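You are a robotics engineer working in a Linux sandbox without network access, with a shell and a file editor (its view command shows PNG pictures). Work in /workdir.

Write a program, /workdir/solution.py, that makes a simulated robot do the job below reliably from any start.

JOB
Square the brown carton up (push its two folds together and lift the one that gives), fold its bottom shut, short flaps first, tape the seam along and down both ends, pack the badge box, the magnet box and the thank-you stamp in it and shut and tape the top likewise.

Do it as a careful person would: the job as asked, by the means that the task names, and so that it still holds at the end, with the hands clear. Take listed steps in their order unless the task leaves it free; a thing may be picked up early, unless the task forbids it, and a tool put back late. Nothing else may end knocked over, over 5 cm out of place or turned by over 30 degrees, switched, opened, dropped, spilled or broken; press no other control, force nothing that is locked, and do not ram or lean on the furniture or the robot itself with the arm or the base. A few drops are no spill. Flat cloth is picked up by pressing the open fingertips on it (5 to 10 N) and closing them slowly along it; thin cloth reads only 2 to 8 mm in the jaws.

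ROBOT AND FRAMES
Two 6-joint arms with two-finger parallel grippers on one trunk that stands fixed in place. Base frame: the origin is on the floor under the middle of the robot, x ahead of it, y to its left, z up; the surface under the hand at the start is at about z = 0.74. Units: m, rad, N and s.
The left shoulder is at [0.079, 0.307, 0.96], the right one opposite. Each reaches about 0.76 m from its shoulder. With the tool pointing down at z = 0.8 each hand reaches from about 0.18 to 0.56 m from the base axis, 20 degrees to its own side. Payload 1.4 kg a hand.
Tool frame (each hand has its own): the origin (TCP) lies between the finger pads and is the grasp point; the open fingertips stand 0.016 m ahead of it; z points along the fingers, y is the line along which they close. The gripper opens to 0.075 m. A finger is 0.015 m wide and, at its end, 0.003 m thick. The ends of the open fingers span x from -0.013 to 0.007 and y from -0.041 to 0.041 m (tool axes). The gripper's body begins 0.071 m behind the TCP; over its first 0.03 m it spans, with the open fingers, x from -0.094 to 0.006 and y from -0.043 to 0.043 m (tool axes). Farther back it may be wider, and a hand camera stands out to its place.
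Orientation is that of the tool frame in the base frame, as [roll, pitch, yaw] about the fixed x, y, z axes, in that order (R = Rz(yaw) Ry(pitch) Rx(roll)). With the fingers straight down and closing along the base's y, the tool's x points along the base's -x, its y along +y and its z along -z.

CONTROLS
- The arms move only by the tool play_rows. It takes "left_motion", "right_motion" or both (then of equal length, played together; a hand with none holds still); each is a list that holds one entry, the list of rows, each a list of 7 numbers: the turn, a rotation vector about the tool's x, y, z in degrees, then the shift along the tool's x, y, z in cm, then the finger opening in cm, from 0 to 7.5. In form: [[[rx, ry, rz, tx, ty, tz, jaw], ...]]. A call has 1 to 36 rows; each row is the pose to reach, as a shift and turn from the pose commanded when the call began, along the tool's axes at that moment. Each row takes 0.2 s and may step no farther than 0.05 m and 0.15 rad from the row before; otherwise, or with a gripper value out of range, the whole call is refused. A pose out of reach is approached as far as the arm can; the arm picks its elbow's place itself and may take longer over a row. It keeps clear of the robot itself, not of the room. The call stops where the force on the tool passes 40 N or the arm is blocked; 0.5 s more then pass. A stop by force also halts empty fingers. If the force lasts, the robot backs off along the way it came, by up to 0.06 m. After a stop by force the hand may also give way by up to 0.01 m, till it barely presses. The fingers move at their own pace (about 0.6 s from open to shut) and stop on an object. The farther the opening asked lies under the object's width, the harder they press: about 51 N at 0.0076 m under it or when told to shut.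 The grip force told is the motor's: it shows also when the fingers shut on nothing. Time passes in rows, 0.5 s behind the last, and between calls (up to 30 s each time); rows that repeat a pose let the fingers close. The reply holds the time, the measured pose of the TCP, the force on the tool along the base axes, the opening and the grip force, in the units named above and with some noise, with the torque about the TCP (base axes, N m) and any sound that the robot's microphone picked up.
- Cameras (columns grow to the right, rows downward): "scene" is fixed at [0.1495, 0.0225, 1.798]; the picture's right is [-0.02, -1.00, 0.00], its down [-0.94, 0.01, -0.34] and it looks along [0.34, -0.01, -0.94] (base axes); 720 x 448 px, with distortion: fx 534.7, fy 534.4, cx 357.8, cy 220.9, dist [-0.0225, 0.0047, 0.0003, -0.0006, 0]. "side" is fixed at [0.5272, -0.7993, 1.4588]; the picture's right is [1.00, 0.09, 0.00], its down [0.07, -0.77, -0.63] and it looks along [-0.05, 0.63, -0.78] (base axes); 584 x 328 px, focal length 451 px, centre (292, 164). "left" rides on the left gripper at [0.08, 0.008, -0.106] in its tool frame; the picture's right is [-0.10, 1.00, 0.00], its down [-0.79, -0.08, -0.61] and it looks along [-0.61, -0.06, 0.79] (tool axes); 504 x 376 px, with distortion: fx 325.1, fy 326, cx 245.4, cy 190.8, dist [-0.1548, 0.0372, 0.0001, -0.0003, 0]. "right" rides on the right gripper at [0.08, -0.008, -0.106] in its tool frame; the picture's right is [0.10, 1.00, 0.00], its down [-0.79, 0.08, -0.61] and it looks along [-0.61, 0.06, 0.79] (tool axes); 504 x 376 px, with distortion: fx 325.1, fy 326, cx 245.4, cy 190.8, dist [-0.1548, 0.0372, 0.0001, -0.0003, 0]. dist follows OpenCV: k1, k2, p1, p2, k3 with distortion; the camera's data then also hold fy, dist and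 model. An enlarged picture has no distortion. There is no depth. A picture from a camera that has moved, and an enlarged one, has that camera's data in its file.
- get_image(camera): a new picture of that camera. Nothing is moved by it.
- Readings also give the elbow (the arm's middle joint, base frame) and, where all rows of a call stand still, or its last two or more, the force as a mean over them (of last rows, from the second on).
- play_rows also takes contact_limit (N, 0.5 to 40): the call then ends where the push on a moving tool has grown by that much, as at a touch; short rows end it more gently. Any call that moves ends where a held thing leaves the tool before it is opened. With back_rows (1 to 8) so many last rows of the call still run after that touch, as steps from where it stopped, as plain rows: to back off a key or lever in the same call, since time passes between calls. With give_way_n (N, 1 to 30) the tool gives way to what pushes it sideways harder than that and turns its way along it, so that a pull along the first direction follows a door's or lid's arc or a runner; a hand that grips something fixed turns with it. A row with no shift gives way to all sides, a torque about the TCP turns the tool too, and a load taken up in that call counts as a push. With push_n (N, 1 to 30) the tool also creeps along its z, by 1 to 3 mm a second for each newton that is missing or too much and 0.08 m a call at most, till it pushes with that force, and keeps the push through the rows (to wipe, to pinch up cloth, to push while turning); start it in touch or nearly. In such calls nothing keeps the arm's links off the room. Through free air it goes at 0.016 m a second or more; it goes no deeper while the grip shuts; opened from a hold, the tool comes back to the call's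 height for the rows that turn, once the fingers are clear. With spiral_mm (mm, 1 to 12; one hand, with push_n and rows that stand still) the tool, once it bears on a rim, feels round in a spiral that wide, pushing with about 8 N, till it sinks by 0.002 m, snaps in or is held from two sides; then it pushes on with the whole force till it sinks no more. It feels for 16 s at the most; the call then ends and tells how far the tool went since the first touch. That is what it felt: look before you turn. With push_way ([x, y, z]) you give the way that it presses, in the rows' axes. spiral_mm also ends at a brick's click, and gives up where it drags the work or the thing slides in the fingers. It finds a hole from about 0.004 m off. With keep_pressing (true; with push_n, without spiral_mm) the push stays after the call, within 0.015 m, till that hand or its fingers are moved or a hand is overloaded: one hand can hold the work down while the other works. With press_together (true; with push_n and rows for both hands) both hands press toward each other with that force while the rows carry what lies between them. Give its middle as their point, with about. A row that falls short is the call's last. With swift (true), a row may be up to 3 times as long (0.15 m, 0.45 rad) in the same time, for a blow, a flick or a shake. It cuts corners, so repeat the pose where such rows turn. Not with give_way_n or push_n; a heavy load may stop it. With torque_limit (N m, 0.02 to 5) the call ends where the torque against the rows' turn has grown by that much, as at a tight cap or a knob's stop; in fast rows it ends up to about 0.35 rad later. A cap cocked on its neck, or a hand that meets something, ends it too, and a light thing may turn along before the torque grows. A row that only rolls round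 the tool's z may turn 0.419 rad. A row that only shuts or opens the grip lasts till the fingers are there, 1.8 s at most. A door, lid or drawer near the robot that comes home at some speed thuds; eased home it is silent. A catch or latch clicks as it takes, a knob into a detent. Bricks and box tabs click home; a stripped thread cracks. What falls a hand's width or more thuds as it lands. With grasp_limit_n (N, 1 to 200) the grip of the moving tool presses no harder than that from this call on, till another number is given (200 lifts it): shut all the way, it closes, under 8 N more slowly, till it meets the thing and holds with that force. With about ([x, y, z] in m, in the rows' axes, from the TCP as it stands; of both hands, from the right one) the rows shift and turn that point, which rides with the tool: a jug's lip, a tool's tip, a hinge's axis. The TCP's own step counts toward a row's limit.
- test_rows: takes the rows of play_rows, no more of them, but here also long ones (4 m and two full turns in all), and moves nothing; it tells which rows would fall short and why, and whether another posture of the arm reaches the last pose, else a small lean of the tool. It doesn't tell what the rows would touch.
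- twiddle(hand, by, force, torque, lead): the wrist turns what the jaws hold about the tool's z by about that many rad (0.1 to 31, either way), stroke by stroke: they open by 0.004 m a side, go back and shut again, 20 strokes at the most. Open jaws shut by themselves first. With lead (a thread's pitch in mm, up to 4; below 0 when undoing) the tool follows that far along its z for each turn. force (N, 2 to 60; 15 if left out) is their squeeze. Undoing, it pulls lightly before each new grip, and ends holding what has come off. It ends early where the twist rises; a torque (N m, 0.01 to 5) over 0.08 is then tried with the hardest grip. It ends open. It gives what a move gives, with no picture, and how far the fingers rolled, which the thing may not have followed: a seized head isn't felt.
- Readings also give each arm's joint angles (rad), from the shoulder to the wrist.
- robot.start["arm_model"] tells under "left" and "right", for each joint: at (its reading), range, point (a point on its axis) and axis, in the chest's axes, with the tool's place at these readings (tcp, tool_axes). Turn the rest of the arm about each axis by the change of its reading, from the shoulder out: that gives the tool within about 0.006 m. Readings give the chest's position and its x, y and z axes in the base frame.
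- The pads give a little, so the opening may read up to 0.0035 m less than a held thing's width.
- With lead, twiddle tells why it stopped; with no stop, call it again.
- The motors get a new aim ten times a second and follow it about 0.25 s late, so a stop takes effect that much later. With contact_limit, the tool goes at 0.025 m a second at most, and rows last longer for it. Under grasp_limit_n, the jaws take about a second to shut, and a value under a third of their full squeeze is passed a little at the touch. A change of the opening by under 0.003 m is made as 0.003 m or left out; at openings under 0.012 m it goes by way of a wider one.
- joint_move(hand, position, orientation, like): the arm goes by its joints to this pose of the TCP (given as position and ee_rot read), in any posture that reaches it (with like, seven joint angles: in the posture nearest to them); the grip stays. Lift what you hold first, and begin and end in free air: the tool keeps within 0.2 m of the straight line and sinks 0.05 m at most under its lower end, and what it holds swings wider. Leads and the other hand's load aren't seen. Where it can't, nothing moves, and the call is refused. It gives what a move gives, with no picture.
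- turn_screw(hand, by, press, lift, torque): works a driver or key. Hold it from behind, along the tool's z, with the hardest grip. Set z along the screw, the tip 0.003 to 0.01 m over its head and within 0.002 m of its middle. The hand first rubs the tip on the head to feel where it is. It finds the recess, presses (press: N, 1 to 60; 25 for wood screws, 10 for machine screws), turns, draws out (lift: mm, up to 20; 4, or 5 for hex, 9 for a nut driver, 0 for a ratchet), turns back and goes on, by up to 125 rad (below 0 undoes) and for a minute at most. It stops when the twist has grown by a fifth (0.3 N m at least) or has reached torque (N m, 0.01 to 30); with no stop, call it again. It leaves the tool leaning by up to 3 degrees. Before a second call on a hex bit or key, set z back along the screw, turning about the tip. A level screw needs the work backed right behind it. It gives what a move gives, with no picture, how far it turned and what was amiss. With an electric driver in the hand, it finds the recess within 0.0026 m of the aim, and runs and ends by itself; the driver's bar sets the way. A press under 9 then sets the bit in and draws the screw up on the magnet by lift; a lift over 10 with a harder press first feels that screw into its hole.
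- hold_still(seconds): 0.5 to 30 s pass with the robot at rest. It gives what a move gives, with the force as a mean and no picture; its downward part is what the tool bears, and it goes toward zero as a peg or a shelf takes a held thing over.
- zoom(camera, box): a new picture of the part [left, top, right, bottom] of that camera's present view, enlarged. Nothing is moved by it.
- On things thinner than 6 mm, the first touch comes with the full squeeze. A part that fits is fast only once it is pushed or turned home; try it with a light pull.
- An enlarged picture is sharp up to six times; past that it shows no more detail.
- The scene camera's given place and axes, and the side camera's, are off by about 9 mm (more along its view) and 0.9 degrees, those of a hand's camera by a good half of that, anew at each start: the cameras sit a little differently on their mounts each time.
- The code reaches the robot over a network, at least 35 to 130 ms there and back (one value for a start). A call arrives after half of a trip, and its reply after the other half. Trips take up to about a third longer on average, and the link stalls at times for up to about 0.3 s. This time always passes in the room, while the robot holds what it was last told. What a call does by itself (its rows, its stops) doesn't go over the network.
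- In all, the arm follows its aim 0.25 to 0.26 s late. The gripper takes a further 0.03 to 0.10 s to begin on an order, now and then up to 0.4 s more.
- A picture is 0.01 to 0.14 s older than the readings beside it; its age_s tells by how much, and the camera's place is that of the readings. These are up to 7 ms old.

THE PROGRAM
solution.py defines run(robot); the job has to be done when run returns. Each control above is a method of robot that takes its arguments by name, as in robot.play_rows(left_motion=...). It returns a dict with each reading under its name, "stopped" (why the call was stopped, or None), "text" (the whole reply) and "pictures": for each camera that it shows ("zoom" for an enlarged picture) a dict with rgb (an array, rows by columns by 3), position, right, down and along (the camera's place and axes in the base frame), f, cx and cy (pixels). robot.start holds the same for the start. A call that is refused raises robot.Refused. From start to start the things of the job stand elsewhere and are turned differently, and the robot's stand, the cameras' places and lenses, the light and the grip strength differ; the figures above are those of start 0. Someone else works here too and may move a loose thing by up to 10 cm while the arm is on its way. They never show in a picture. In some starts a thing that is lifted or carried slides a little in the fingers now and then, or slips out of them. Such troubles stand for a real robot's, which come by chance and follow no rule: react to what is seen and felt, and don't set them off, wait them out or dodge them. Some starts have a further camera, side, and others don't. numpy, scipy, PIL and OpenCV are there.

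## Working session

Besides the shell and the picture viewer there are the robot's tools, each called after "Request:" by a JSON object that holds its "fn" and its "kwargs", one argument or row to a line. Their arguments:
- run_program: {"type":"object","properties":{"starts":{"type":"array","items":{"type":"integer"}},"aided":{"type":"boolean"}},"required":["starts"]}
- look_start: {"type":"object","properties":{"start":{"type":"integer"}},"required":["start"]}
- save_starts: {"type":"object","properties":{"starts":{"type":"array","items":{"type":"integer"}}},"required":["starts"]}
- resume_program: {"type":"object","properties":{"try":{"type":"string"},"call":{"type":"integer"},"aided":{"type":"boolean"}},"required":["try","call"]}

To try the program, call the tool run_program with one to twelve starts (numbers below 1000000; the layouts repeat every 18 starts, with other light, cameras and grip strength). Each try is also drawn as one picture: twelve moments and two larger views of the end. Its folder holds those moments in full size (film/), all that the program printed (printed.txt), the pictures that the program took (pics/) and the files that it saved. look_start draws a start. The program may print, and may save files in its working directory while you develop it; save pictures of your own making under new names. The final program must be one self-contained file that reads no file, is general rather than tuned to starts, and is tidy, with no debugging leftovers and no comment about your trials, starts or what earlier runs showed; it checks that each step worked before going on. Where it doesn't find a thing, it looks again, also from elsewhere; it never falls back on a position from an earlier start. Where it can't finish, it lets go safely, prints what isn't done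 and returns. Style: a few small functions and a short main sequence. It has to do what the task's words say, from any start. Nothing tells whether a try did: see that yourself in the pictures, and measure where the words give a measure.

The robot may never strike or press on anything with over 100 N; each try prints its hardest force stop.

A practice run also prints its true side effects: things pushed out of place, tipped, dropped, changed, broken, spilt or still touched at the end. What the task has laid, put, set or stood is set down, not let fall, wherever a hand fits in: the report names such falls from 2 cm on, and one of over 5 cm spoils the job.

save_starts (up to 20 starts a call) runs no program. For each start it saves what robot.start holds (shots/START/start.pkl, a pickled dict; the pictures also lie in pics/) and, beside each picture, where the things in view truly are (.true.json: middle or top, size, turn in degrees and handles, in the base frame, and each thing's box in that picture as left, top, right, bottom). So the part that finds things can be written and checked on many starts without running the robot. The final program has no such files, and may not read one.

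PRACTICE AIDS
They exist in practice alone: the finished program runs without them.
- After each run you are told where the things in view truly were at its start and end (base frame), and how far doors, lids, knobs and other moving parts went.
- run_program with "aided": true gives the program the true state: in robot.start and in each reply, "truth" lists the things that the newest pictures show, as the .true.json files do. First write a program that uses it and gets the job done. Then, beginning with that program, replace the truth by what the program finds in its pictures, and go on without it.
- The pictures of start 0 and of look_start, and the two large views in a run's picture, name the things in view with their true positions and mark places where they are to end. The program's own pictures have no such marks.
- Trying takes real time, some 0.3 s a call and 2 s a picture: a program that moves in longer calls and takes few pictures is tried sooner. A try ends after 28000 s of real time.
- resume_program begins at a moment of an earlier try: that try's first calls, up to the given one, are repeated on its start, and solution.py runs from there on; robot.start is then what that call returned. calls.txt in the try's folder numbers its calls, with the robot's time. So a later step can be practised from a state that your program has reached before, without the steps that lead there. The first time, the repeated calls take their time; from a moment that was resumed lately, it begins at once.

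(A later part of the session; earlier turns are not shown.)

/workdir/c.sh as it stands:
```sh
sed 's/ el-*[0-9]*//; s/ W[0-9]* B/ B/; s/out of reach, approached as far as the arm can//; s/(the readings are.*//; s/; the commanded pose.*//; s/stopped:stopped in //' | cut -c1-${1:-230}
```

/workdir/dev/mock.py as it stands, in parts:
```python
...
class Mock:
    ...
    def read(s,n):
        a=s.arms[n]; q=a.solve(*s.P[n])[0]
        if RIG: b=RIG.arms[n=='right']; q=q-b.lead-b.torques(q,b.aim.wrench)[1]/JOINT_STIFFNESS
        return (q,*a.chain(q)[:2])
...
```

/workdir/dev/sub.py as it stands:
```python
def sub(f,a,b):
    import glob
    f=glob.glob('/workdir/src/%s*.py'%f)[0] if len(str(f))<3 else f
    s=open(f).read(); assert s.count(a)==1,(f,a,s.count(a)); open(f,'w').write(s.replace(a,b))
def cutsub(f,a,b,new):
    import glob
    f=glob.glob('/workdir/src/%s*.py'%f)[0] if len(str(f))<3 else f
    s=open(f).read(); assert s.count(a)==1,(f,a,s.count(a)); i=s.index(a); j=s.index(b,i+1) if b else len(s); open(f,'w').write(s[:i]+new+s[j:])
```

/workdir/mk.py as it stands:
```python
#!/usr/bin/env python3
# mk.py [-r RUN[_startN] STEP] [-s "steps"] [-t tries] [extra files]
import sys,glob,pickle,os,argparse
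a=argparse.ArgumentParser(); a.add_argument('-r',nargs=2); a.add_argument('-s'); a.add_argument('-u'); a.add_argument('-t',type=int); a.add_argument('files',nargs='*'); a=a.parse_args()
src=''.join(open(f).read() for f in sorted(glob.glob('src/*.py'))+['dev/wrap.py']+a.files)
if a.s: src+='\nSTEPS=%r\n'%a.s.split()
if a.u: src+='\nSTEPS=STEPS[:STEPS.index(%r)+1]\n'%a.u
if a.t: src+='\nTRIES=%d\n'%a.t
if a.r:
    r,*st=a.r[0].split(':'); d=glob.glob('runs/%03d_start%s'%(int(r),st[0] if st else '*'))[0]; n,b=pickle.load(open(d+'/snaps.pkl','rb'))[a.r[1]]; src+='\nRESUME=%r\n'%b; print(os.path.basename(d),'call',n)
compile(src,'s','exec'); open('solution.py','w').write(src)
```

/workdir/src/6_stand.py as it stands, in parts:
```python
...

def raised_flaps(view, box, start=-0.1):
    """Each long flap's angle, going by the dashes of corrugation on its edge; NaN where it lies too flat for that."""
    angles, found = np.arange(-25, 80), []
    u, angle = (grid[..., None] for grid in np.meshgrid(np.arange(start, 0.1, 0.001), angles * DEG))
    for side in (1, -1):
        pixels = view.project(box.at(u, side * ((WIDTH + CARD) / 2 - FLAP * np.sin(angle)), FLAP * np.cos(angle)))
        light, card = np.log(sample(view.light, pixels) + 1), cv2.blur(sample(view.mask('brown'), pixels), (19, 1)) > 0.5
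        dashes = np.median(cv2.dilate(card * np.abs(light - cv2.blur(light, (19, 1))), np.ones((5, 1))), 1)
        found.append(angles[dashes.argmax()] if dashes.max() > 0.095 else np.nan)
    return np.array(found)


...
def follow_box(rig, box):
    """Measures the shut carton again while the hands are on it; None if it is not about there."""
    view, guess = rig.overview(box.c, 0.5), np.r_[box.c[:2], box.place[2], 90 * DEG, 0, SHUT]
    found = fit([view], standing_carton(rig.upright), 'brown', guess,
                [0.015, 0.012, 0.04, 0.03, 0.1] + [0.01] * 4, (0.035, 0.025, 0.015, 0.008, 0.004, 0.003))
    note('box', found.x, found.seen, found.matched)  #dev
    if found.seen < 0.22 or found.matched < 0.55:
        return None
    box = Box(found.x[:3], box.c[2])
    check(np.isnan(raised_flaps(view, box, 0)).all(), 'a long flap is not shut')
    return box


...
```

```bash
cd /workdir && python3 - <<'E'
exec(open('dev/sub.py').read())
sub(6,"def raised_flaps(view, box, start=-0.1):","def raised_flaps(view, box, start=-0.1, least=0.095):")
sub(6,"dashes.max() > 0.095 else","dashes.max() > least else")
sub(6,"raised_flaps(view, box, 0))","raised_flaps(view, box, 0, 0.18))")
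E
for s in 19 21 22 20; do echo "--- $s"; grep -n -B14 -A6 "TROUBLE" runs/105_start$s/log.txt | cut -d- -f2- | grep -v "pic " | ./c.sh 170 | grep -v "^--" | head -48; done
```

```text
--- 19
  cal seen 0.79 matched 0.95 z [-0.7 0.2 0.7 0.4 -1.1 -0.0 0.0 0.2 0.4 -0.2 0.3 -0.2 1.3 -0.2 -0.2 0.3 -2.0 0.4 -0.8 0.0 -1.8 -3.6 1.8 -0.0 -0.1 -0.5 1.0 -1.0 -0.6 1.3 0.
  gauge [1.1 2.4 0.5]
#62 50s calibrate 
#63 51s calibrate 
== clear_table #63 51s 
#65 54s reach_for |l[344 102 844] e[-10 4 -10]2d F[-2 2 -1] g75 
  item magnet box [372 114] err [1 -4] 0
#67 55s reach_for |l[369 114 787] e[-3 0 -2]0d F[0 0 2] g75 
#68 56s reach_for |l[368 115 787] e[-3 1 -2]1d F[-3 0 1] g75 
#69 57s reach_for |l[371 115 789] e[-1 1 0]0d F[-3 0 0] g75 
#70 58s reach_for |l[371 115 752] e[-1 1 -2]0d F[1 0 1] g75 
#71 65s take |l[370 116 750] e[-1 2 -4]0d F[1 0 0] g0 
77:  TROUBLE clear_table the magnet box is not in the fingers
#72 66s let_go |l[370 116 750] e[-2 2 -4]0d F[1 0 1] g10 
#73 67s let_go |l[370 116 750] e[-2 2 -4]0d F[0 0 1] g10 
#74 68s withdraw |l[370 117 749] e[0 1 -1]0d F[0 0 2] g10 
#75 70s withdraw |l[368 118 788] e[-2 2 -2]1d F[-1 0 -2] g10 
#76 72s withdraw |l[370 118 983] e[0 2 -1]0d F[-4 1 -1] g10 
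#77 73s back_off 
--- 21
  item thank-you stamp [417 76] err [3 -7] 0
#67 56s reach_for |l[416 78 783] e[-1 2 1]0d F[-3 2 0] g75 
#68 57s reach_for |l[416 77 749] e[-1 1 2]0d F[0 0 0] g75 
#69 61s take |l[414 78 746] e[-3 2 -1]0d F[-1 0 4] g39 
#70 64s set_aside |l[278 326 792] e[-2 0 -2]1d F[2 0 -1] g39 
#71 66s set_aside |l[272 326 750] e[-8 1 1]2d F[1 -1 7] g39 
#72 68s let_go |l[275 326 747] e[-5 1 -2]1d F[0 -1 1] g75 
#73 69s set_aside |l[287 328 828] e[6 3 -1]2d F[0 0 -1] g75 
#74 72s reach_for |l[196 -12 849] e[-1 -2 0]1d F[-2 1 1] g75 
  item badge box [218 -18] err [-1 -6] -1
#76 73s reach_for |l[217 -17 783] e[-1 1 -1]1d F[0 -1 0] g75 
#77 75s reach_for |l[215 -14 762] e[-3 3 13]1d F[-1 0 10] g75 
#78 81s take |l[211 -9 763] e[-6 8 14]3d F[0 1 14] g1 
85:  TROUBLE clear_table the badge box is not in the fingers
#79 82s let_go |l[211 -12 763] e[-6 6 14]3d F[0 1 13] g11 
#80 84s let_go |l[211 -12 763] e[-6 6 14]2d F[0 1 12] g11 
#81 85s withdraw |l[212 -10 765] e[0 2 2]0d F[1 0 2] g11 
#82 86s withdraw |l[213 -11 801] e[1 1 -2]0d F[0 1 -1] g11 
#83 88s withdraw |l[220 -19 983] e[7 -7 -1]2d F[-2 2 -1] g11 
#84 90s back_off 
--- 22
#110 131s folds_give |l[373 107 736] e[1 3 -2]1d F[-4 18 3] g0 |r[409 -259 760] e[-7 9 -1]2d F[3 -18 -1] g0 
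#111 134s folds_give |l[371 106 737] e[-1 3 -2]1d F[1 14 -3] g0 |r[410 -254 801] e[-3 -5 -4]1d F[4 -14 1] g0 
  span 18 0.3677960960732908 0.36757734493689964
#112 137s folds_give |l[376 105 738] e[3 1 -1]1d F[-3 6 3] g0 |r[410 -261 744] e[-6 9 1]2d F[-2 -4 0] g0 
  span 0.36727079631022946
#113 139s folds_give |l[375 105 735] e[3 1 -3]2d F[-5 23 2] g0 |r[412 -260 762] e[-4 7 2]2d F[4 -22 0] g0 
#114 141s folds_give |l[371 106 736] e[-1 2 -3]1d F[1 20 -3] g0 |r[413 -254 802] e[-1 -5 -3]1d F[5 -20 1] g0 
  span 23 0.36810169043567115 0.3683572867272841
#115 144s folds_give |l[375 105 737] e[2 1 -1]1d F[-4 6 6] g0 |r[411 -261 743] e[-5 9 1]2d F[-3 -4 1] g0 
  span 0.3674002647952174
#116 146s folds_give |l[374 106 734] e[2 2 -4]2d F[-5 28 1] g0 |r[410 -260 764] e[-5 8 4]1d F[6 -28 0] g0 
#117 149s folds_give |l[373 106 735] e[1 3 -4]1d F[1 26 -4] g0 |r[414 -255 804] e[1 -6 -1]1d F[6 -25 4] g0 
  span 28 0.36875536378126716 0.36948268607440027
#118 151s bend_corners |l[372 114 738] e[1 1 0]1d F[1 -2 2] g0 |r[418 -279 745] e[1 0 2]0d F[-3 2 1] g0 
137:  TROUBLE square the folds did not give
#119 153s let_go |l[373 111 742] e[2 -3 4]1d F[0 -2 2] g10 |r[418 -281 745] e[1 -1 2]0d F[-3 1 2] g0 
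#120 154s let_go |l[373 111 742] e[2 -3 4]1d F[0 -2 2] g10 |r[418 -281 745] e[1 -1 2]0d F[-2 1 1] g10 
#121 156s withdraw |l[373 110 743] e[0 -1 1]0d F[2 0 0] g10 |r[418 -281 745] e[0 0 0]0d F[-3 0 0] g10 
#122 157s withdraw |l[367 127 773] e[-4 2 -3]1d F[1 0 -1] g10 |r[415 -289 782] e[-3 -1 -2]1d F[0 0 -2] g10 
#123 159s withdraw |l[371 127 986] e[0 2 3]1d F[0 0 -1] g10 |r[453 -293 982] e[32 -5 -8]8d F[-4 2 -2] g10 q[-7 33 57 83 69 -14] dq[0 0 0 -8 0 0] sent[-8 34 56 88 70 -15] 
#124 160s back_off |r[453 -294 982] e[32 -5 -8]8d F[-3 0 -2] g10 q[-7 33 57 83 69 -14] dq[0 0 0 -8 0 0] sent[-8 34 56 88 70 -15] 
--- 20
#81 85s set_aside |l[375 326 748] e[-5 1 -1]1d F[0 0 3] g39 C[369 -135 746] az88 B0/0/0/0 T0/0/0/0
#82 86s let_go |l[377 326 748] e[-3 1 -1]0d F[1 1 2] g75 C[369 -135 746] az88 B0/0/0/0 T0/0/0/0
#83 88s set_aside |l[387 326 828] e[7 1 -1]1d F[-1 -2 -1] g75 C[369 -135 746] az88 B0/0/0/0 T0/0/0/0
#84 91s reach_for |l[406 171 854] e[-1 -2 0]0d F[-3 1 -1] g75 C[369 -135 746] az88 B0/0/0/0 T0/0/0/0
  item magnet box [404 148] err [-1 -1] -1
#86 93s reach_for |l[401 148 786] e[-3 0 -3]1d F[0 1 1] g75 C[369 -135 746] az88 B0/0/0/0 T0/0/0/0
#87 94s reach_for |l[403 148 785] e[-1 0 -4]0d F[2 -1 0] g75 C[369 -135 746] az88 B0/0/0/0 T0/0/0/0
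#88 95s reach_for |l[403 149 786] e[-1 1 -3]0d F[-1 -1 -1] g75 C[369 -135 746] az88 B0/0/0/0 T0/0/0/0
#89 96s reach_for |l[402 149 752] e[-2 1 -2]1d F[1 0 1] g75 C[369 -135 746] az88 B0/0/0/0 T0/0/0/0
#90 100s take |l[402 149 750] e[-3 1 -4]0d F[0 1 4] g44 C[369 -135 746] az88 B0/0/0/0 T0/0/0/0
#91 102s set_aside |l[425 191 799] e[-55 -134 -2]65d F[0 1 0] g24 q[22 37 93 50 90 -45] dq[25 -11 21 -10 0 -40] sent[-3 49 72 61 91 -4] C[369 -135 746] az88 B0/0/0/0 T0/0
#92 103s set_aside |l[425 191 799] e[0 0 0]0d F[0 -1 -1] g11 C[369 -135 746] az88 B0/0/0/0 T0/0/0/0
#93 104s set_aside |l[425 191 799] e[0 0 0]0d F[0 0 0] g0 C[369 -135 746] az88 B0/0/0/0 T0/0/0/0
101:  TROUBLE clear_table stopped in row 6 (left hand): the held thing left the tool
#94 106s let_go |l[425 191 799] e[0 0 0]0d F[0 0 0] g10 C[369 -135 746] az88 B0/0/0/0 T0/0/0/0
#95 107s let_go |l[425 191 799] e[0 0 0]0d F[0 0 0] g10 C[369 -135 746] az88 B0/0/0/0 T0/0/0/0
#96 108s withdraw |l[425 190 799] e[0 -1 0]0d F[2 -1 0] g10 C[369 -135 746] az88 B0/0/0/0 T0/0/0/0
#97 110s withdraw |l[423 191 836] e[-2 0 -3]0d F[1 0 -2] g10 C[369 -135 746] az88 B0/0/0/0 T0/0/0/0
#98 111s withdraw |l[440 187 982] e[14 -4 -2]4d F[-3 1 -1] g10 C[369 -135 746] az88 B0/0/0/0 T0/0/0/0
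#99 113s back_off C[369 -135 746] az88 B0/0/0/0 T0/0/0/0
-
  box [386 -32] [19 92 0 95 95 35 46] 0.87 0.96 true C[387 -33 792] az19 B90/90/90/90 T98/94/42/45
== tape2 #420 674s C[387 -33 792] az19 B90/90/90/90 T98/94/42/45
  box [386 -32] [19 91 0 95 95 35 46] 0.86 0.94 true C[387 -33 792] az19 B90/90/90/90 T98/94/42/45
#422 677s reach_for |r[359 -531 833] e[-5 2 -4]1d F[0 0 1] g75 C[387 -33 792] az19 B90/90/90/90 T98/94/42/45
  item tape gun [466 -501] err [1 2] 1
#424 679s reach_for |r[429 -524 789] e[0 2 -2]1d F[-2 0 1] g75 C[387 -33 792] az19 B90/90/90/90 T98/94/42/45
#425 680s reach_for |r[429 -527 789] e[-1 -1 -2]0d F[2 -2 0] g75 C[387 -33 792] az19 B90/90/90/90 T98/94/42/45
#426 682s reach_for |r[427 -527 754] e[-2 -1 -2]0d F[0 0 1] g75 C[387 -33 792] az19 B90/90/90/90 T98/94/42/45
#427 684s __init__ |r[428 -528 754] e[-2 -2 -2]0d F[0 0 4] g22 C[387 -33 792] az19 B90/90/90/90 T98/94/42/45
#428 686s __init__ |r[445 -536 882] e[17 -9 -22]5d F[0 0 -1] g0 q[-39 24 100 31 61 -48] dq[0 2 4 -11 -1 0] sent[-39 19 93 41 60 -48] C[387 -33 792] az19 B90/90/90/90 T98/
#429 687s __init__ |r[445 -535 881] e[17 -8 -23]5d F[0 0 -1] g0 q[-39 24 100 31 61 -48] dq[0 2 4 -11 -1 0] sent[-39 19 93 41 60 -48] C[387 -33 792] az19 B90/90/90/90 T98/
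#430 688s __init__ |r[450 -535 885] e[5 1 3]2d F[0 0 -2] g0 C[387 -33 792] az19 B90/90/90/90 T98/94/42/45
583:  TROUBLE tape stopped in row 8 (right hand): the held thing left the tool
#431 689s let_go |r[452 -535 886] e[7 1 4]2d F[1 0 -2] g0 C[387 -33 792] az19 B90/90/90/90 T98/94/42/45
#432 690s let_go |r[455 -533 889] e[9 2 7]3d F[0 0 -1] g10 C[387 -33 792] az19 B90/90/90/90 T98/94/42/45
#433 692s withdraw |r[456 -533 889] e[1 1 0]0d F[0 -1 -2] g10 C[387 -33 792] az19 B90/90/90/90 T98/94/42/45
#434 693s withdraw |r[442 -536 921] e[0 0 -3]0d F[1 1 -2] g10 C[387 -33 792] az19 B90/90/90/90 T98/94/42/45
#435 695s withdraw |r[443 -536 982] e[2 -1 -1]0d F[0 1 -1] g10 C[387 -33 792] az19 B90/90/90/90 T98/94/42/45
#436 696s back_off |r[443 -536 982] e[1 0 -1]0d F[0 -1 -1] g10 C[387 -33 792] az19 B90/90/90/90 T98/94/42/45
```

```bash
cd /workdir && cat src/4_items.py src/5_square.py src/8_turn.py src/8_u_pack.py src/9_main.py
```

```text
# ---- the three things to pack

GENTLE = 15
ASIDE = 0.3


def spot_item(item, view, near=np.array([0.45, 0.15]), span=0.35):
    return spot(view, item_shape(item), item.colour, near, span, np.arange(-90, 90, 10) * DEG,
                least=1.3 if item is STAMP else 1.0)


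def grasps(item, place, ways):
    """For each lean, sideways lean and twist in ways: a pose to look from, and the grasp of an item."""
    for forward, sideways, twist in ways:
        for yaw in sorted((place[2], place[2] + np.pi), key=lambda yaw: -np.cos(yaw)):
            along = heading(yaw + twist * DEG)
            R = turn(sideways * DEG * along) @ frame(lean(along, forward), cross(Z, along))
            p = on_table(place, max(0.023 + 0.0004 * abs(sideways), item.size[2] - 0.005))
            yield [Aim(p - R @ [-0.025, 0, 0.1], R, OPEN), Aim(p, R)]


def plan_grasp(rig, item, upright, place):
    """The arm and its aims for taking an item: squarely with the left hand if it can, else in any way that holds."""
    ways = [(forward, 0, 0) for forward in ((0,) if upright else (0, 10, 20, 30, -10))]
    plan = rig.left.easiest(grasps(item, place, ways), 0.1, 0.04, above=0.04)
    if plan:
        return rig.left, plan
    twists = (0, 20, -20, 90) if item.size[0] < 0.065 else (0, 20, -20)
    ways = sorted(((forward, sideways, twist) for forward in range(0, 60, 10) for sideways in (0, 15, -15)
                   for twist in twists), key=lambda way: way[0] + 2 * abs(way[1]) + 2 * abs(wrap(way[2], 90)))
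    for least in (0.05, -0.02):
        for arm in rig.arms:
            plan = arm.easiest(grasps(item, place, ways), 0.1, least, above=0.005)
            if plan:
                return arm, plan
    raise Trouble(f'the {item.name} is out of reach')


def reach_for(rig, name, searcher, spotter, planner):
    """Brings open fingers round a thing, looking at it from close by first; returns the arm."""
    place = rig.places.pop(name, None)
    for looks in range(5):
        place = find(rig, searcher, name, spotter) if place is None else place
        arm, (above, grasp) = planner(place)
        rig.travel({**{other: other.home for other in rig.arms}, arm: above}, hold=1)
        expected, place = place, spotter(rig.look(arm), place, 0.13)
        note('item', name, place)  #dev
        if place is None and looks:
            place = expected  # Glare can hide it from close by, though it was just seen there.
        if place is not None and norm((place - expected)[:2]) < 0.02 and abs(wrap(place[2] - expected[2], np.pi)) < 0.15:
            R = turn(wrap(place[2] - expected[2], np.pi) * Z)
            grasp = Aim(on_table(place) + R @ (grasp.p - on_table(expected)), R @ grasp.R, OPEN)
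            rig.go(arm, grasp._replace(p=grasp.p + 0.035 * Z), step=0.02)
            rig.settle([arm], 0.003)
            rig.go(arm, grasp, step=0.012)
            rig.places[name] = place
            return arm
    raise Trouble(f'the {name} could not be taken')


def take(rig, item, upright=False):
    """Takes an item; returns the arm that holds it."""
    arm = reach_for(rig, item.name, rig.left, partial(spot_item, item), partial(plan_grasp, rig, item, upright))
    rig.grip([arm], 0, rows=5, grasp_limit_n=GENTLE)
    check(0.018 < arm.gap < 0.07, f'the {item.name} is not in the fingers')
    arm.taken_from = arm.aim
    return arm


def let_go(rig, arm, jaw):
    arm.taken_from = None
    rig.grip([arm], jaw, grasp_limit_n=200)


def put_back(rig, arm):
    """Sets what a hand holds down where it was taken from."""
    p, R = arm.taken_from[:2]
    rig.travel({arm: Aim(p + 0.15 * Z, R)})
    rig.go(arm, Aim(p + 0.03 * Z, R), step=0.02)
    rig.go(arm, Aim(p + 0.002 * Z, R), step=0.007)
    arm.weight = 0.0
    rig.go(arm, Aim(p, R), rows=2)
    let_go(rig, arm, arm.gap + 0.028)
    rig.shift({arm: 0.08 * Z})


def free_spots(rig, item):
    """Places with room for an item, those well to the left first."""
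    others = [rig.places[other.name][:2] for other in ITEMS if other is not item and other.name in rig.places]
    x, y, yaw = rig.places['carton']
    spots = [np.array([x, y]) for y in (0.325, 0.37, 0.25, 0.18, 0.11, 0.04, -0.02) for x in np.arange(0.28, 0.53, 0.02)]
    return [spot for spot in spots if all(norm(spot - other) > 0.098 for other in others)
            and (np.abs((spot - [x, y]) @ turn(yaw * Z)[:2, :2]) > [0.185, 0.24]).any()]


def set_aside(rig, item, arm):
    """Sets the item in the hand down as far out of the carton's way as the arm can."""
    held, yaw = arm.aim, wrap(rig.places[item.name][2], np.pi)
    down, = arm.easiest(([Aim(on_table(spot, held.p[2] - TABLE + 0.002), turn(by * Z) @ held.R)]
                         for spot in free_spots(rig, item) for by in (-yaw, np.pi - yaw, -yaw / 2)), 0.05, above=0.005)
    rig.go(arm, Aim(held.p + 0.045 * Z, held.R), Aim(down.p + 0.045 * Z, down.R), swing=0.14, hold=0)
    check(arm.gap > 0.018, f'the {item.name} slipped from the fingers')
    rig.go(arm, down, step=0.012)
    let_go(rig, arm, OPEN)
    rig.shift({arm: 0.08 * Z})
    rig.places[item.name] = np.r_[down.p[:2], yaw + turn_of(down.R @ held.R.T)[2]]


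def clear_table(rig):
    """Makes room for the carton."""
    rig.rest()
    view = rig.overview()
    for item in ITEMS:
        place = spot_item(item, view)
        rig.places[item.name] = find(rig, rig.left, item.name, partial(spot_item, item)) if place is None else place
    for item in sorted(ITEMS, key=lambda item: norm(rig.places[item.name][:2] - [0.3, ASIDE])):
        for _ in range(3):
            x, y, _ = rig.places[item.name]
            if y < ASIDE or not 0.27 < x < 0.53:
                set_aside(rig, item, take(rig, item))


# ---- squaring the carton up

FLAT_PLACE = np.array([0.385, -0.07, 0.0])


def slide_flat(rig, place):
    """Slides the flat carton towards its place with a fingertip of each hand."""
    swing = np.clip(-place[2], -40 * DEG, 40 * DEG)
    way = on_table(FLAT_PLACE) - 0.045 * X * (abs(place[2]) > 35 * DEG) - on_table(place)

    def finger(arm, tilt, share, height, force=0):
        middle = on_table(place, height) + way * share + max(0.335 - place[0], 0) * heading(swing * share)
        point = middle + 0.105 * arm.side * cross(Z, heading(swing * (share - 0.5)))
        push = force * (0.4 * (share > 0) * unit(way) - Z)
        return touch(point, frame(lean(X - arm.side * Y, tilt), Y + arm.side * X / 3), push, 0)

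    def fingers(*state):
        return {arm: finger(arm, tilt, *state) for arm, tilt in tilts.items()}

    tilts = {arm: max((20, 28, 36, 44), key=lambda tilt: min(0.1, arm.ease([finger(arm, tilt, 0, 0.011, 3.5)])))
             for arm in rig.arms}
    rig.travel(fingers(0, 0.09))
    rig.move([fingers(0, 0.016), fingers(0, 0.011, 3.5)], step=0.02, rows=2)
    rig.move([fingers(share, 0.011, 3.5) for share in (0.25, 0.5, 0.75, 1)], step=0.015, hold=2)
    rig.move([fingers(1, 0.08)], hold=0)


def centre_flat(rig):
    """Brings the flat carton between the arms, its bottom towards the robot."""
    for _ in range(9):
        place = rig.places['carton'] = find_flat(rig)[0]
        note('flat', place)  #dev
        if (np.abs(place - FLAT_PLACE) < [0.018, 0.025, 8 * DEG]).all():
            return place
        slide_flat(rig, place)
    raise Trouble('the flat carton could not be brought between the arms')


def find_lying(rig, corner):
    """The x, y and yaw of the carton on its side, and the angle of its corners."""
    x, y, yaw = rig.places['carton'][:3]
    rig.rest()
    view = rig.overview(np.array([x, y, TABLE + 0.06]), 0.62)
    fits = []
    for angle in {corner, *np.radians([2, 35, 65, 90, 110])}:
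        place = search(view, lambda *place: lying_carton(*place, angle), 'brown', np.array([x, y]), 0.14,
                       yaw + np.arange(-30, 31, 5) * DEG)[1]
        fits.append(fit([view], lying_carton, 'brown', np.r_[place, angle], [0.02, 0.02, 0.1, 0.2]))
    best = max(fits, key=lambda found: found.seen)
    note('lying', best.x, best.seen, sorted(round(f.seen, 2) for f in fits))  #dev
    check(best.seen > 0.4, 'the carton does not lie as it should')
    rig.places['carton'] = best.x[:3]
    return best.x


def bend_corners(rig, place):
    """Pushes the two folds together, lifts the right one and bends the corners as far as they go."""
    *_, yaw, corner = place
    up, left = heading(yaw), cross(Z, heading(yaw))
    pivot = on_table(place, CARD) + (WIDTH / 2 * np.cos(corner) - LENGTH / 2) * left
    level = np.zeros(2)

    def fingers(angle, force, gap=0.0, above=0.0, down=(0, 0)):
        wall_angle = min(angle, 106 * DEG)
        wall, floor = turn(-wall_angle * up) @ -left, turn((angle - wall_angle) * up) @ left
        early, late = np.interp(angle, [0.15, 0.5], [1, 0]), np.interp(angle, [0.35, 1.35], [0, 1])
        tips = np.outer(level + above, Z) + pivot + [
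            (LENGTH + 0.001 + 0.004 * late + gap) * floor + 0.006 * late * wall,
            (WIDTH + 0.001 - 0.013 * late) * wall - (0.004 * late + gap) * left - (0.009 - 0.0075 * early) * Z]
        push = force * unit(tips[1] - tips[0])
        return {rig.left: touch(tips[0], frame(lean(-left, 45) + 0.3 * late * up, left),
                                push - down[0] * Z, 0, TIP - 0.0025 * Y),
                rig.right: touch(tips[1], frame(lean(left, 4 + 18 * early + 4 * late) + 0.15 * late * up, left),
                                 -push - down[1] * Z, 0, TIP + 0.0025 * Y)}

    def folds_give(force):
        rig.move([fingers(FLAT, 7, down=(2.5, 0))], step=0.008, rows=3, hold=2)
        flat = rig.span()
        note('span', flat)  #dev
        check(abs(flat - LENGTH - WIDTH) < 0.025, 'the folds are not between the fingers')
        rig.move([fingers(8 * DEG, 10, down=(2.5, -0.7)), fingers(9 * DEG, force, down=(2.5, -0.7))], rows=3, hold=2)
        flat = rig.span()
        rig.move([fingers(16 * DEG, force, down=(2, 0)), fingers(30 * DEG, force - 4, down=(1, 0))], step=0.008)
        note('span', force, flat, rig.span())  #dev
        return flat - rig.span() > 0.005

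    rig.travel(fingers(corner, 0, 0.03, 0.1))
    rig.move([fingers(corner, 0, 0.015, 0.015)], step=0.02)
    if corner > 15 * DEG:
        rig.move([fingers(corner, 0, 0.012, 0.003), fingers(corner, 0, 0.002)], step=0.005)
    else:
        rig.move([fingers(FLAT, 0, 0.012, (0.003, -0.0045)), fingers(FLAT, 0, 0.012, (-0.002, -0.0095), (3, 3))],
                 rows=2, hold=2)
        level += [arm.pose()[0][2] - arm.aim.p[2] - 0.002 for arm in rig.arms]
        note('level', level)  #dev
        rig.move([fingers(FLAT, 0, 0.01, 0, (2, 0)), fingers(FLAT, 1, 0.002, 0, (2, 0))], rows=3, hold=0)
        if not any(map(folds_give, (18, 23, 28))):
            rig.move([fingers(corner, 8), fingers(corner, 0, 0.01)], step=0.01)
            raise Trouble('the folds did not give')
    rig.move([fingers(angle * DEG, np.interp(angle, [35, 50, 70, 105], [9, 6, 4, 2]))
              for angle in range(42, 147, 8) if angle * DEG > corner + 0.05], step=0.012, hold=5)
    rig.move([fingers(angle * DEG, 1.5) for angle in range(138, 105, -8)]
             + [fingers(95 * DEG, 0), fingers(80 * DEG, 0, 0.015)], step=0.012, hold=0)
    rig.shift({arm: 0.04 * arm.side * left + 0.04 * Z for arm in rig.arms})


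def square(rig):
    """Opens the carton, and bends its corners past square until they spring back to just that."""
    place = find_lying(rig, FLAT)
    for _ in range(4):
        if place[3] < 15 * DEG:
            place[:3] = centre_flat(rig)
        if place[3] < 85 * DEG:
            bend_corners(rig, place)
            place = find_lying(rig, 85 * DEG)
    check(place[3] > 75 * DEG, 'the carton does not stay square')


# ---- turning the carton over

HALF_SIZE = np.array([LENGTH / 2 + CARD, (FLAP + LONG_WALL + CARD) / 2])


def carton_on_end(x, y, yaw, corner=90 * DEG):
    """The carton on a short wall; yaw points from its closed bottom to its open top."""
    centre = np.array([x, y, TABLE + HALF_SIZE[0]]) - (FLAP - CARD) / 2 * heading(yaw)
    R = turn(yaw * Z) @ turn(-90 * DEG * Y) @ turn((90 * DEG - corner) * Z)
    return carton(centre, R, corner, STRAIGHT, np.full(4, 90 * DEG))


def quarter_turn(rig, place, half, pivot, goal, forwards):
    """Lifts the carton by a pivot, from which it swings a quarter turn towards the robot, and sets it down at goal.

    Its half size, and the pivot's place from its middle, are given forwards and upwards."""
    start, end = place + np.r_[pivot[0] * heading(place[2])[:2], 0], goal - np.r_[pivot[1] * heading(goal[2])[:2], 0]
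    top = norm(half + pivot) + 0.012
    carry(rig, [(*start, half[1] + pivot[1], forwards), (*(start + end) / 2, top, 30), (*end, top, 30),
                (*end, half[0] + pivot[0] - 0.004, 30)])
    rig.places['carton'] = goal


def turn_over(rig):
    """Turns the carton over its near end, in two quarter turns."""
    goal = WORK_PLACES[True]
    for _ in range(6):
        shapes = standing_carton(rig.upright, STRAIGHT if rig.upright else SHUT), carton_on_end
        on_end, place = find_stance(rig, *((shape, rig.places['carton']) for shape in shapes))
        if on_end:
            rig.upright, rig.short_flaps = True, 0
            quarter_turn(rig, place, HALF_SIZE[::-1], np.array([0.014, 0]), goal, 0)
        elif rig.upright:
            return
        else:
            quarter_turn(rig, place, HALF_SIZE, np.array([0.075, 0.028]), goal - [0, 0, 12 * DEG], 30)
    raise Trouble('the carton could not be turned over')


# ---- packing

Slot = namedtuple('Slot', 'item v level lean')
SLOTS = Slot(BADGE, 0.025, 0, 0), Slot(MAGNET, -0.035, 0, 7), Slot(STAMP, 0.023, BADGE.size[2], 0)
FLOOR = TABLE + 2 * CARD + 0.001


def take_upright(rig, item):
    """Takes an item from straight above with the left hand, after laying it within that hand's reach if need be."""
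    for _ in range(3):
        arm = take(rig, item, upright=True)
        along = heading(rig.places[item.name][2])
        if arm is rig.left and arm.aim.R[2, 2] < -0.999 and abs(arm.aim.R[:, 0] @ along) > 0.99:
            return arm
        set_aside(rig, item, arm)
    raise Trouble(f'the {item.name} cannot be taken from above')


def way_in(box, slot, height):
    """The aims that lower the hand to a slot. It only just fits in the carton, lengthwise."""
    levels = 0.975, 0.89, 0.835, FLOOR + slot.level + height
    return [Aim(box.at(0.006, share * slot.v, z - box.c[2]), turn(-(slot.lean + more) * DEG * box.u) @ frame(-Z, box.v))
            for z, share, more in zip(levels, (0.5, 0.8, 1, 1), (16, 6, 0, 0))]


def seen_inside(rig, box, item):
    view = rig.overview(box.c, 0.4)
    u, v = np.meshgrid(np.arange(-0.105, 0.105, 0.002), np.arange(-0.072, 0.072, 0.002))
    area = sample(view.mask(item.colour), view.project(box.at(u[..., None], v[..., None], -0.065))).sum() * 0.002 ** 2
    note('inside', item.name, round(area / item.size[0] / item.size[1], 2))  #dev
    return area > 0.15 * item.size[0] * item.size[1]


def put_in(rig, slot):
    item = slot.item
    arm = take_upright(rig, item)
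    rig.shift({arm: 0.09 * Z})
    way = way_in(find_box(rig), slot, arm.taken_from.p[2] - TABLE)
    check(arm.ease(way) > -0.15, 'the carton is out of reach')
    rig.travel({arm: way[0]}, hold=1)
    check(arm.gap > 0.018, f'the {item.name} slipped from the fingers')
    try:
        rig.go(arm, *way[1:3], step=0.015)
        rig.settle([arm])
        rig.go(arm, way[3], step=0.008)
        note('in', rig.look(arm) and item.name)  #dev
        check(arm.pose()[0][2] < way[3].p[2] + 0.02, f'the {item.name} does not go down into the carton')
        let_go(rig, arm, item.size[1] + 0.008)
    finally:
        if arm.gap < 0.018 or not arm.taken_from:
            rig.packed.append(item.name)
    rig.go(arm, *way[2::-1], step=0.02, hold=0)


def pack(rig):
    """Sets the two boxes side by side in the carton, and the stamp on top."""
    for slot in SLOTS:
        box = bring_to_work_place(rig)
        if slot.item is not STAMP and seen_inside(rig, box, slot.item):
            rig.packed.append(slot.item.name)
        if slot.item.name not in rig.packed:
            put_in(rig, slot)

# ---- the job

def back_off(rig):
    """Frees both hands, puts back what they hold, and brings them up and aside."""
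    failures = Trouble, rig.robot.Refused
    for arm in rig.arms:
        if arm.gap < 0.015 or not arm.taken_from:
            arm.weight = 0.0
            with suppress(*failures):
                let_go(rig, arm, arm.gap + 0.01)
    rig.withdraw()
    for arm in sorted(rig.arms, key=lambda arm: bool(arm.taken_from)):
        for _ in range(3):
            if arm.taken_from:
                with suppress(*failures):
                    put_back(rig, arm)
        with suppress(*failures):
            rig.swing(arm, arm.home)


def attempt(rig, step, tries=4):
    for _ in range(tries):
        try:
            step(rig)
            return True
        except (Trouble, rig.robot.Refused) as trouble:
            print(f'{step.__name__}: {trouble}')
            note('TROUBLE', step.__name__, trouble)  #dev
            back_off(rig)
    return False


JOB = (('measure the arms and cameras', calibrate),
       ('make room', clear_table),
       ('square the carton up', square),
       ('stand it bottom up', stand),
       ("fold the bottom's short flaps", fold_short_flaps),
       ("fold the bottom's long flaps", fold_long_flaps),
       ('tape the bottom', tape),
       ('turn the carton over', turn_over),
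       ('pack the three things', pack),
       ("fold the top's short flaps", fold_short_flaps),
       ("fold the top's long flaps", fold_long_flaps),
       ('tape the top', tape))


def run(robot):
    rig = Rig(robot)
    for done, (_, step) in enumerate(JOB):
        if not attempt(rig, step):
            print('Not done:', '; '.join(task for task, _ in JOB[done:]))
            return
    print('The carton is packed and taped shut.')
STEPS = 'calibrate clear_table square stand fold_short_flaps fold_long_flaps tape turn_over pack fold_short_flaps2 fold_long_flaps2 tape2'.split()  #dev
```

```bash
cd /workdir && sed -n 93,104p runs/105_start21/log.txt | ./c.sh 150; echo; sed -n '/== square/,/== stand/p' runs/105_start22/log.txt | grep -v "pic \|withdraw\|let_go\|slide_flat" | ./c.sh 165; grep -h "span [0-9][0-9] " runs/{094,098,099,105}_*/log.txt | awk '{printf "%s:%.0f ", $2, 1000*($3-$4)}'
```

```text
#86 pic scene clear_table
#87 94s reach_for |l[237 22 851] e[-2 0 -1]1d F[-1 2 0] g74 
#88 pic left reach_for
  item badge box [249 15] err [0 -7] 0
#89 96s reach_for |l[245 17 781] e[-1 2 -3]1d F[0 -2 1] g74 
#90 97s reach_for |l[244 18 780] e[-2 2 -4]1d F[0 -1 -1] g74 
#91 98s reach_for |l[244 18 781] e[-2 3 -3]1d F[0 0 -1] g74 
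#92 99s reach_for |l[244 17 748] e[-2 1 -1]1d F[-1 0 1] g74 
#93 103s take |l[244 17 748] e[-2 1 -1]1d F[-1 0 4] g49 
#94 106s set_aside |l[380 327 795] e[2 2 -1]1d F[-3 0 -1] g49 
#95 108s set_aside |l[375 328 750] e[-2 3 -1]0d F[0 1 0] g49 
#96 109s let_go |l[375 327 750] e[-2 2 -1]0d F[0 0 1] g75 

== square #93 104s 
#94 106s rest 
  lying [ 401.5 -115.6   17.5    2.3] 1.0 [0.24, 0.25, 0.51, 1.0, 1.0] true 
  flat [ 401.5 -115.6   17.5] err [0 0] 0.0
#102 120s rest 
  flat [394.  -82.9   6.7] err [0 0] -0.1
#105 122s bend_corners |l[358 137 835] e[-10 3 -6]2d F[0 0 1] g0 |r[414 -298 842] e[-5 1 -6]1d F[-4 0 -1] g0 
#106 124s bend_corners |l[367 120 754] e[-4 2 -3]1d F[1 0 1] g0 |r[416 -284 763] e[-2 0 1]0d F[1 0 1] g0 
#107 126s bend_corners |l[366 118 738] e[-5 3 -1]1d F[-1 2 6] g0 |r[414 -282 735] e[-3 0 -2]0d F[1 -2 7] g0 
  level [-0.003 -0.004]
#108 128s bend_corners |l[369 114 738] e[-3 8 0]2d F[-4 6 8] g0 |r[409 -267 738] e[-7 5 -4]2d F[3 -1 -2] g0 
#109 129s folds_give |l[373 107 738] e[0 3 -1]1d F[-2 10 4] g0 |r[409 -257 740] e[-7 12 -3]3d F[4 -6 -1] g0 
  span 0.366306269318576
#110 131s folds_give |l[373 107 736] e[1 3 -2]1d F[-4 18 3] g0 |r[409 -259 760] e[-7 9 -1]2d F[3 -18 -1] g0 
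#111 134s folds_give |l[371 106 737] e[-1 3 -2]1d F[1 14 -3] g0 |r[410 -254 801] e[-3 -5 -4]1d F[4 -14 1] g0 
  span 18 0.3677960960732908 0.36757734493689964
#112 137s folds_give |l[376 105 738] e[3 1 -1]1d F[-3 6 3] g0 |r[410 -261 744] e[-6 9 1]2d F[-2 -4 0] g0 
  span 0.36727079631022946
#113 139s folds_give |l[375 105 735] e[3 1 -3]2d F[-5 23 2] g0 |r[412 -260 762] e[-4 7 2]2d F[4 -22 0] g0 
#114 141s folds_give |l[371 106 736] e[-1 2 -3]1d F[1 20 -3] g0 |r[413 -254 802] e[-1 -5 -3]1d F[5 -20 1] g0 
  span 23 0.36810169043567115 0.3683572867272841
#115 144s folds_give |l[375 105 737] e[2 1 -1]1d F[-4 6 6] g0 |r[411 -261 743] e[-5 9 1]2d F[-3 -4 1] g0 
  span 0.3674002647952174
#116 146s folds_give |l[374 106 734] e[2 2 -4]2d F[-5 28 1] g0 |r[410 -260 764] e[-5 8 4]1d F[6 -28 0] g0 
#117 149s folds_give |l[373 106 735] e[1 3 -4]1d F[1 26 -4] g0 |r[414 -255 804] e[1 -6 -1]1d F[6 -25 4] g0 
  span 28 0.36875536378126716 0.36948268607440027
#118 151s bend_corners |l[372 114 738] e[1 1 0]1d F[1 -2 2] g0 |r[418 -279 745] e[1 0 2]0d F[-3 2 1] g0 
  TROUBLE square the folds did not give
#124 160s back_off |r[453 -294 982] e[32 -5 -8]8d F[-3 0 -2] g10 q[-7 33 57 83 69 -14] dq[0 0 0 -8 0 0] sent[-8 34 56 88 70 -15] 
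#125 162s back_off 
  lying [399.  -76.2   6.2   2.3] 1.0 [0.28, 0.37, 0.5, 1.0, 1.0] true 
  flat [399.  -76.4   6.2] err [0 0] -0.1
#129 165s bend_corners |l[370 142 835] e[-5 1 -7]2d F[0 0 1] g0 |r[423 -294 843] e[0 -1 -4]1d F[-3 1 0] g0 
#130 166s bend_corners |l[372 124 755] e[-5 -1 -2]1d F[0 0 1] g0 |r[422 -279 761] e[1 -1 -1]0d F[1 -1 1] g0 
#131 168s bend_corners |l[367 124 738] e[-9 2 -1]2d F[-3 3 8] g0 |r[419 -275 735] e[-2 1 -2]0d F[2 -1 6] g0 
  level [-0.003 -0.004]
#132 170s bend_corners |l[371 120 739] e[-7 7 0]3d F[-5 8 8] g0 |r[414 -261 738] e[-5 5 -5]1d F[3 -1 -1] g0 
#133 172s folds_give |l[377 112 738] e[-2 1 -1]1d F[-3 9 4] g0 |r[412 -253 740] e[-7 10 -3]3d F[3 -6 -1] g0 
  span 0.366055282812093
#134 174s folds_give |l[378 112 736] e[0 2 -2]1d F[-4 18 1] g0 |r[414 -253 760] e[-5 8 -1]2d F[3 -17 -1] g0 
#135 176s folds_give |l[376 112 737] e[-2 2 -2]1d F[1 15 -3] g0 |r[417 -247 800] e[-1 -5 -5]1d F[4 -15 1] g0 
  span 18 0.3677708127463303 0.3674690315188613
#136 179s folds_give |l[382 112 738] e[3 1 -1]1d F[-3 6 4] g0 |r[413 -254 743] e[-7 9 0]2d F[-2 -4 1] g0 
  span 0.36698269635571157
#137 181s folds_give |l[381 112 735] e[3 2 -3]1d F[-3 22 1] g0 |r[414 -254 760] e[-5 8 0]1d F[4 -22 0] g0 
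#138 184s folds_give |l[376 113 736] e[-3 3 -3]1d F[0 22 -3] g0 |r[418 -247 800] e[1 -5 -5]1d F[5 -20 2] g0 
  span 23 0.3678984193672879 0.36822127051672016
#139 186s folds_give |l[379 112 739] e[1 2 0]0d F[-3 6 5] g0 |r[413 -254 744] e[-6 9 2]2d F[-2 -4 1] g0 
  span 0.36729126580809934
#140 189s folds_give |l[379 112 736] e[0 2 -2]2d F[-5 27 0] g0 |r[414 -252 763] e[-5 9 3]2d F[4 -27 2] g0 
#141 191s folds_give |l[380 112 738] e[1 2 -1]0d F[0 26 0] g0 |r[414 -224 826] e[-3 17 21]6d F[2 -22 14] g0 
  span 28 0.36745673646338395 0.3493489110499245
#142 196s bend_corners |l[376 114 753] e[-8 51 -136]1d F[1 1 -2] g0 |r[397 -82 859] e[-3 -2 -4]1d F[-3 -3 0] g0 
#143 200s bend_corners |l[382 74 878] e[-2 10 -11]3d F[-1 4 -2] g0 |r[402 -84 860] e[2 -3 -2]2d F[-2 -5 0] g0 
#144 205s bend_corners |l[376 129 741] e[-2 0 -3]0d F[2 0 -3] g0 |r[407 -157 864] e[-1 0 -2]1d F[3 0 0] g0 
#145 206s bend_corners |l[380 168 788] e[6 0 4]2d F[0 0 -1] g0 |r[414 -195 904] e[2 1 -2]1d F[1 0 -1] g0 
#146 210s rest 
  lying [399.6  -7.7   5.9  83.3] 0.81 [0.31, 0.35, 0.46, 0.81, 0.81, 0.81] true C[399 -7 818] az-84 B0/0/0/0 T0/0/0/0
#148 212s bend_corners |l[371 148 838] e[-12 1 -9]3d F[1 0 2] g0 |r[417 -161 966] e[2 0 -6]1d F[-4 0 -3] g0 C[399 -7 818] az-84 B0/0/0/0 T0/0/0/0
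#149 214s bend_corners |l[380 130 760] e[-6 -1 -2]1d F[0 1 1] g0 |r[411 -149 885] e[-3 -4 -1]0d F[0 0 1] g0 C[399 -7 818] az-84 B0/0/0/0 T0/0/0/0
#150 216s bend_corners |l[387 119 747] e[0 0 -1]0d F[-1 1 2] g0 |r[410 -136 868] e[-3 -3 -3]1d F[-3 -1 -1] g0 C[399 -7 818] az-84 B0/0/0/0 T0/0/0/0
#151 222s bend_corners |l[390 79 877] e[-2 12 -14]3d F[0 5 -2] g0 |r[408 -83 865] e[1 -6 -2]2d F[-1 -6 0] g0 C[398 -1 879] az-84 B0/0/0/0 T0/0/0/0
#152 227s bend_corners |l[382 131 743] e[-4 0 -4]1d F[2 0 -2] g0 |r[413 -154 865] e[-2 0 -5]1d F[3 2 -1] g0 C[396 0 818] az-83 B0/0/0/0 T0/0/0/0
#153 228s bend_corners |l[389 175 788] e[7 4 0]2d F[0 0 -1] g0 |r[423 -194 909] e[4 -1 -1]1d F[0 -1 -1] g0 C[396 0 818] az-83 B0/0/0/0 T0/0/0/0
#154 231s rest C[396 0 818] az-83 B0/0/0/0 T0/0/0/0
  lying [397.   -0.8   7.   89.3] 0.83 [0.27, 0.3, 0.55, 0.83, 0.83, 0.83] true C[396 0 818] az-83 B0/0/0/0 T0/0/0/0
== stand #155 231s C[396 0 818] az-83 B0/0/0/0 T0/0/0/0
18:8 18:9 18:9 18:8 18:8 18:-0 23:-1 28:14 18:-0 23:12 18:-1 23:9 18:8 18:-0 23:-0 28:-0 18:1 23:9 18:-0 23:-1 28:11 18:8 18:7 18:8 18:-1 23:10 18:10 18:8 18:8 18:8 18:8 18:8 18:0 23:-0 28:-1 18:0 23:-0 28:18 18:7 
```

```bash
cd /workdir && sed -i 's/map(folds_give, (18, 23, 28))/map(folds_give, (18, 23, 28, 33))/' src/5_square.py && ./mk.py -r 105:22 square -u square
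```

```text
105_start22 call 93
```

Request:
{"fn": "resume_program", "kwargs": {
  "try": "105_start22",
  "call": 93,
  "aided": true
}}

```text
start 22: the program ran to its end; ended at 221 s after 59 calls; force stops 0; side effects: none; picture: runs/106_start22/film.png
truly, at the start (base frame, m): brown carton middle [0.392, -0.045, 0.742], turned -72.0 degrees; badge box middle [0.529, 0.114, 0.755], turned -4.0 degrees; brown carton inside top [0.35, -0.059, 0.818], turned -72.0 degrees; magnet box middle [0.347, 0.152, 0.757], turned -2.0 degrees; thank-you stamp middle [0.393, 0.279, 0.752], turned 84.0 degrees; brown carton back bottom flap middle [0.353, -0.215, 0.751], turned to 0.0 degrees (shut 90.0, open 0.0); brown carton front bottom flap middle [0.307, -0.072, 0.742], turned to 0.0 degrees (shut 90.0, open 0.0); brown carton left bottom flap middle [0.3, -0.037, 0.748], turned to 0.0 degrees (shut 90.0, open 0.0); brown carton back wall middle [0.438, -0.188, 0.751], turned to 178.0 degrees (shut 90.0, open 0.0); brown carton left wall middle [0.381, -0.012, 0.748], turned to 2.0 degrees (shut 90.0, open 0.0); brown carton back top flap middle [0.522, -0.161, 0.751], turned to 0.0 degrees (shut 90.0, open 0.0); brown carton front top flap middle [0.477, -0.018, 0.742], turned to 0.0 degrees (shut 90.0, open 0.0); brown carton left top flap middle [0.462, 0.014, 0.748], turned to 0.0 degrees (shut 90.0, open 0.0); teal tape gun middle [0.397, -0.436, 0.769], turned 2.0 degrees; leaflet middle [0.705, -0.039, 0.873], turned -91.0 degrees
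truly, at the end (base frame, m): brown carton middle [0.407, -0.001, 0.742], turned -84.0 degrees; badge box middle [0.491, 0.332, 0.755], turned 0.0 degrees; brown carton inside top [0.363, -0.006, 0.818], turned -84.0 degrees; magnet box middle [0.393, 0.334, 0.757], turned 1.0 degrees; thank-you stamp middle [0.288, 0.328, 0.752], turned 0.0 degrees; teal tape gun middle [0.397, -0.436, 0.769], turned 2.0 degrees; brown carton right bottom flap middle [0.334, -0.122, 0.818], turned to 0.1 degrees (shut 90.0, open 0.0); brown carton left bottom flap middle [0.311, 0.1, 0.819], turned to -0.0 degrees (shut 90.0, open 0.0); brown carton left wall middle [0.396, 0.109, 0.819], turned to 88.8 degrees (shut 90.0, open 0.0); brown carton right wall middle [0.419, -0.114, 0.819], turned to 88.8 degrees (shut 90.0, open 0.0); brown carton left top flap middle [0.48, 0.117, 0.819], turned to 0.0 degrees (shut 90.0, open 0.0); brown carton back bottom flap middle [0.319, -0.013, 0.895], turned to 0.1 degrees (shut 90.0, open 0.0); brown carton right top flap middle [0.503, -0.105, 0.818], turned to 0.2 degrees (shut 90.0, open 0.0); brown carton back wall middle [0.407, -0.004, 0.895], turned to 91.2 degrees (shut 90.0, open 0.0)
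truly, parts that move: brown carton back bottom flap turns from 90 (shut) to 0 (open) degrees: 0 at the start, 0 to 0.1 on the way, 0.1 at the end; brown carton front bottom flap turns from 90 (shut) to 0 (open) degrees: 0 at the start, 0 to 0.4 on the way, 0.4 at the end; brown carton left bottom flap turns from 90 (shut) to 0 (open) degrees: 0 at the start, 0 to 0 on the way, -0 at the end; brown carton back wall turns from 90 (shut) to 0 (open) degrees: 178 at the start, 45 to 178 on the way, 91.2 at the end; brown carton left wall turns from 90 (shut) to 0 (open) degrees: 2 at the start, 2 to 135 on the way, 88.8 at the end; brown carton back top flap turns from 90 (shut) to 0 (open) degrees: 0 at the start, 0 to 0 on the way, 0 at the end; brown carton front top flap turns from 90 (shut) to 0 (open) degrees: 0 at the start, 0 to 0.1 on the way, 0.1 at the end; brown carton left top flap turns from 90 (shut) to 0 (open) degrees: 0 at the start, 0 to 0 on the way, 0 at the end
square: stopped in row 11 (right hand): the arm was blocked (hand on something outside); the commanded pose is now the measured one
```

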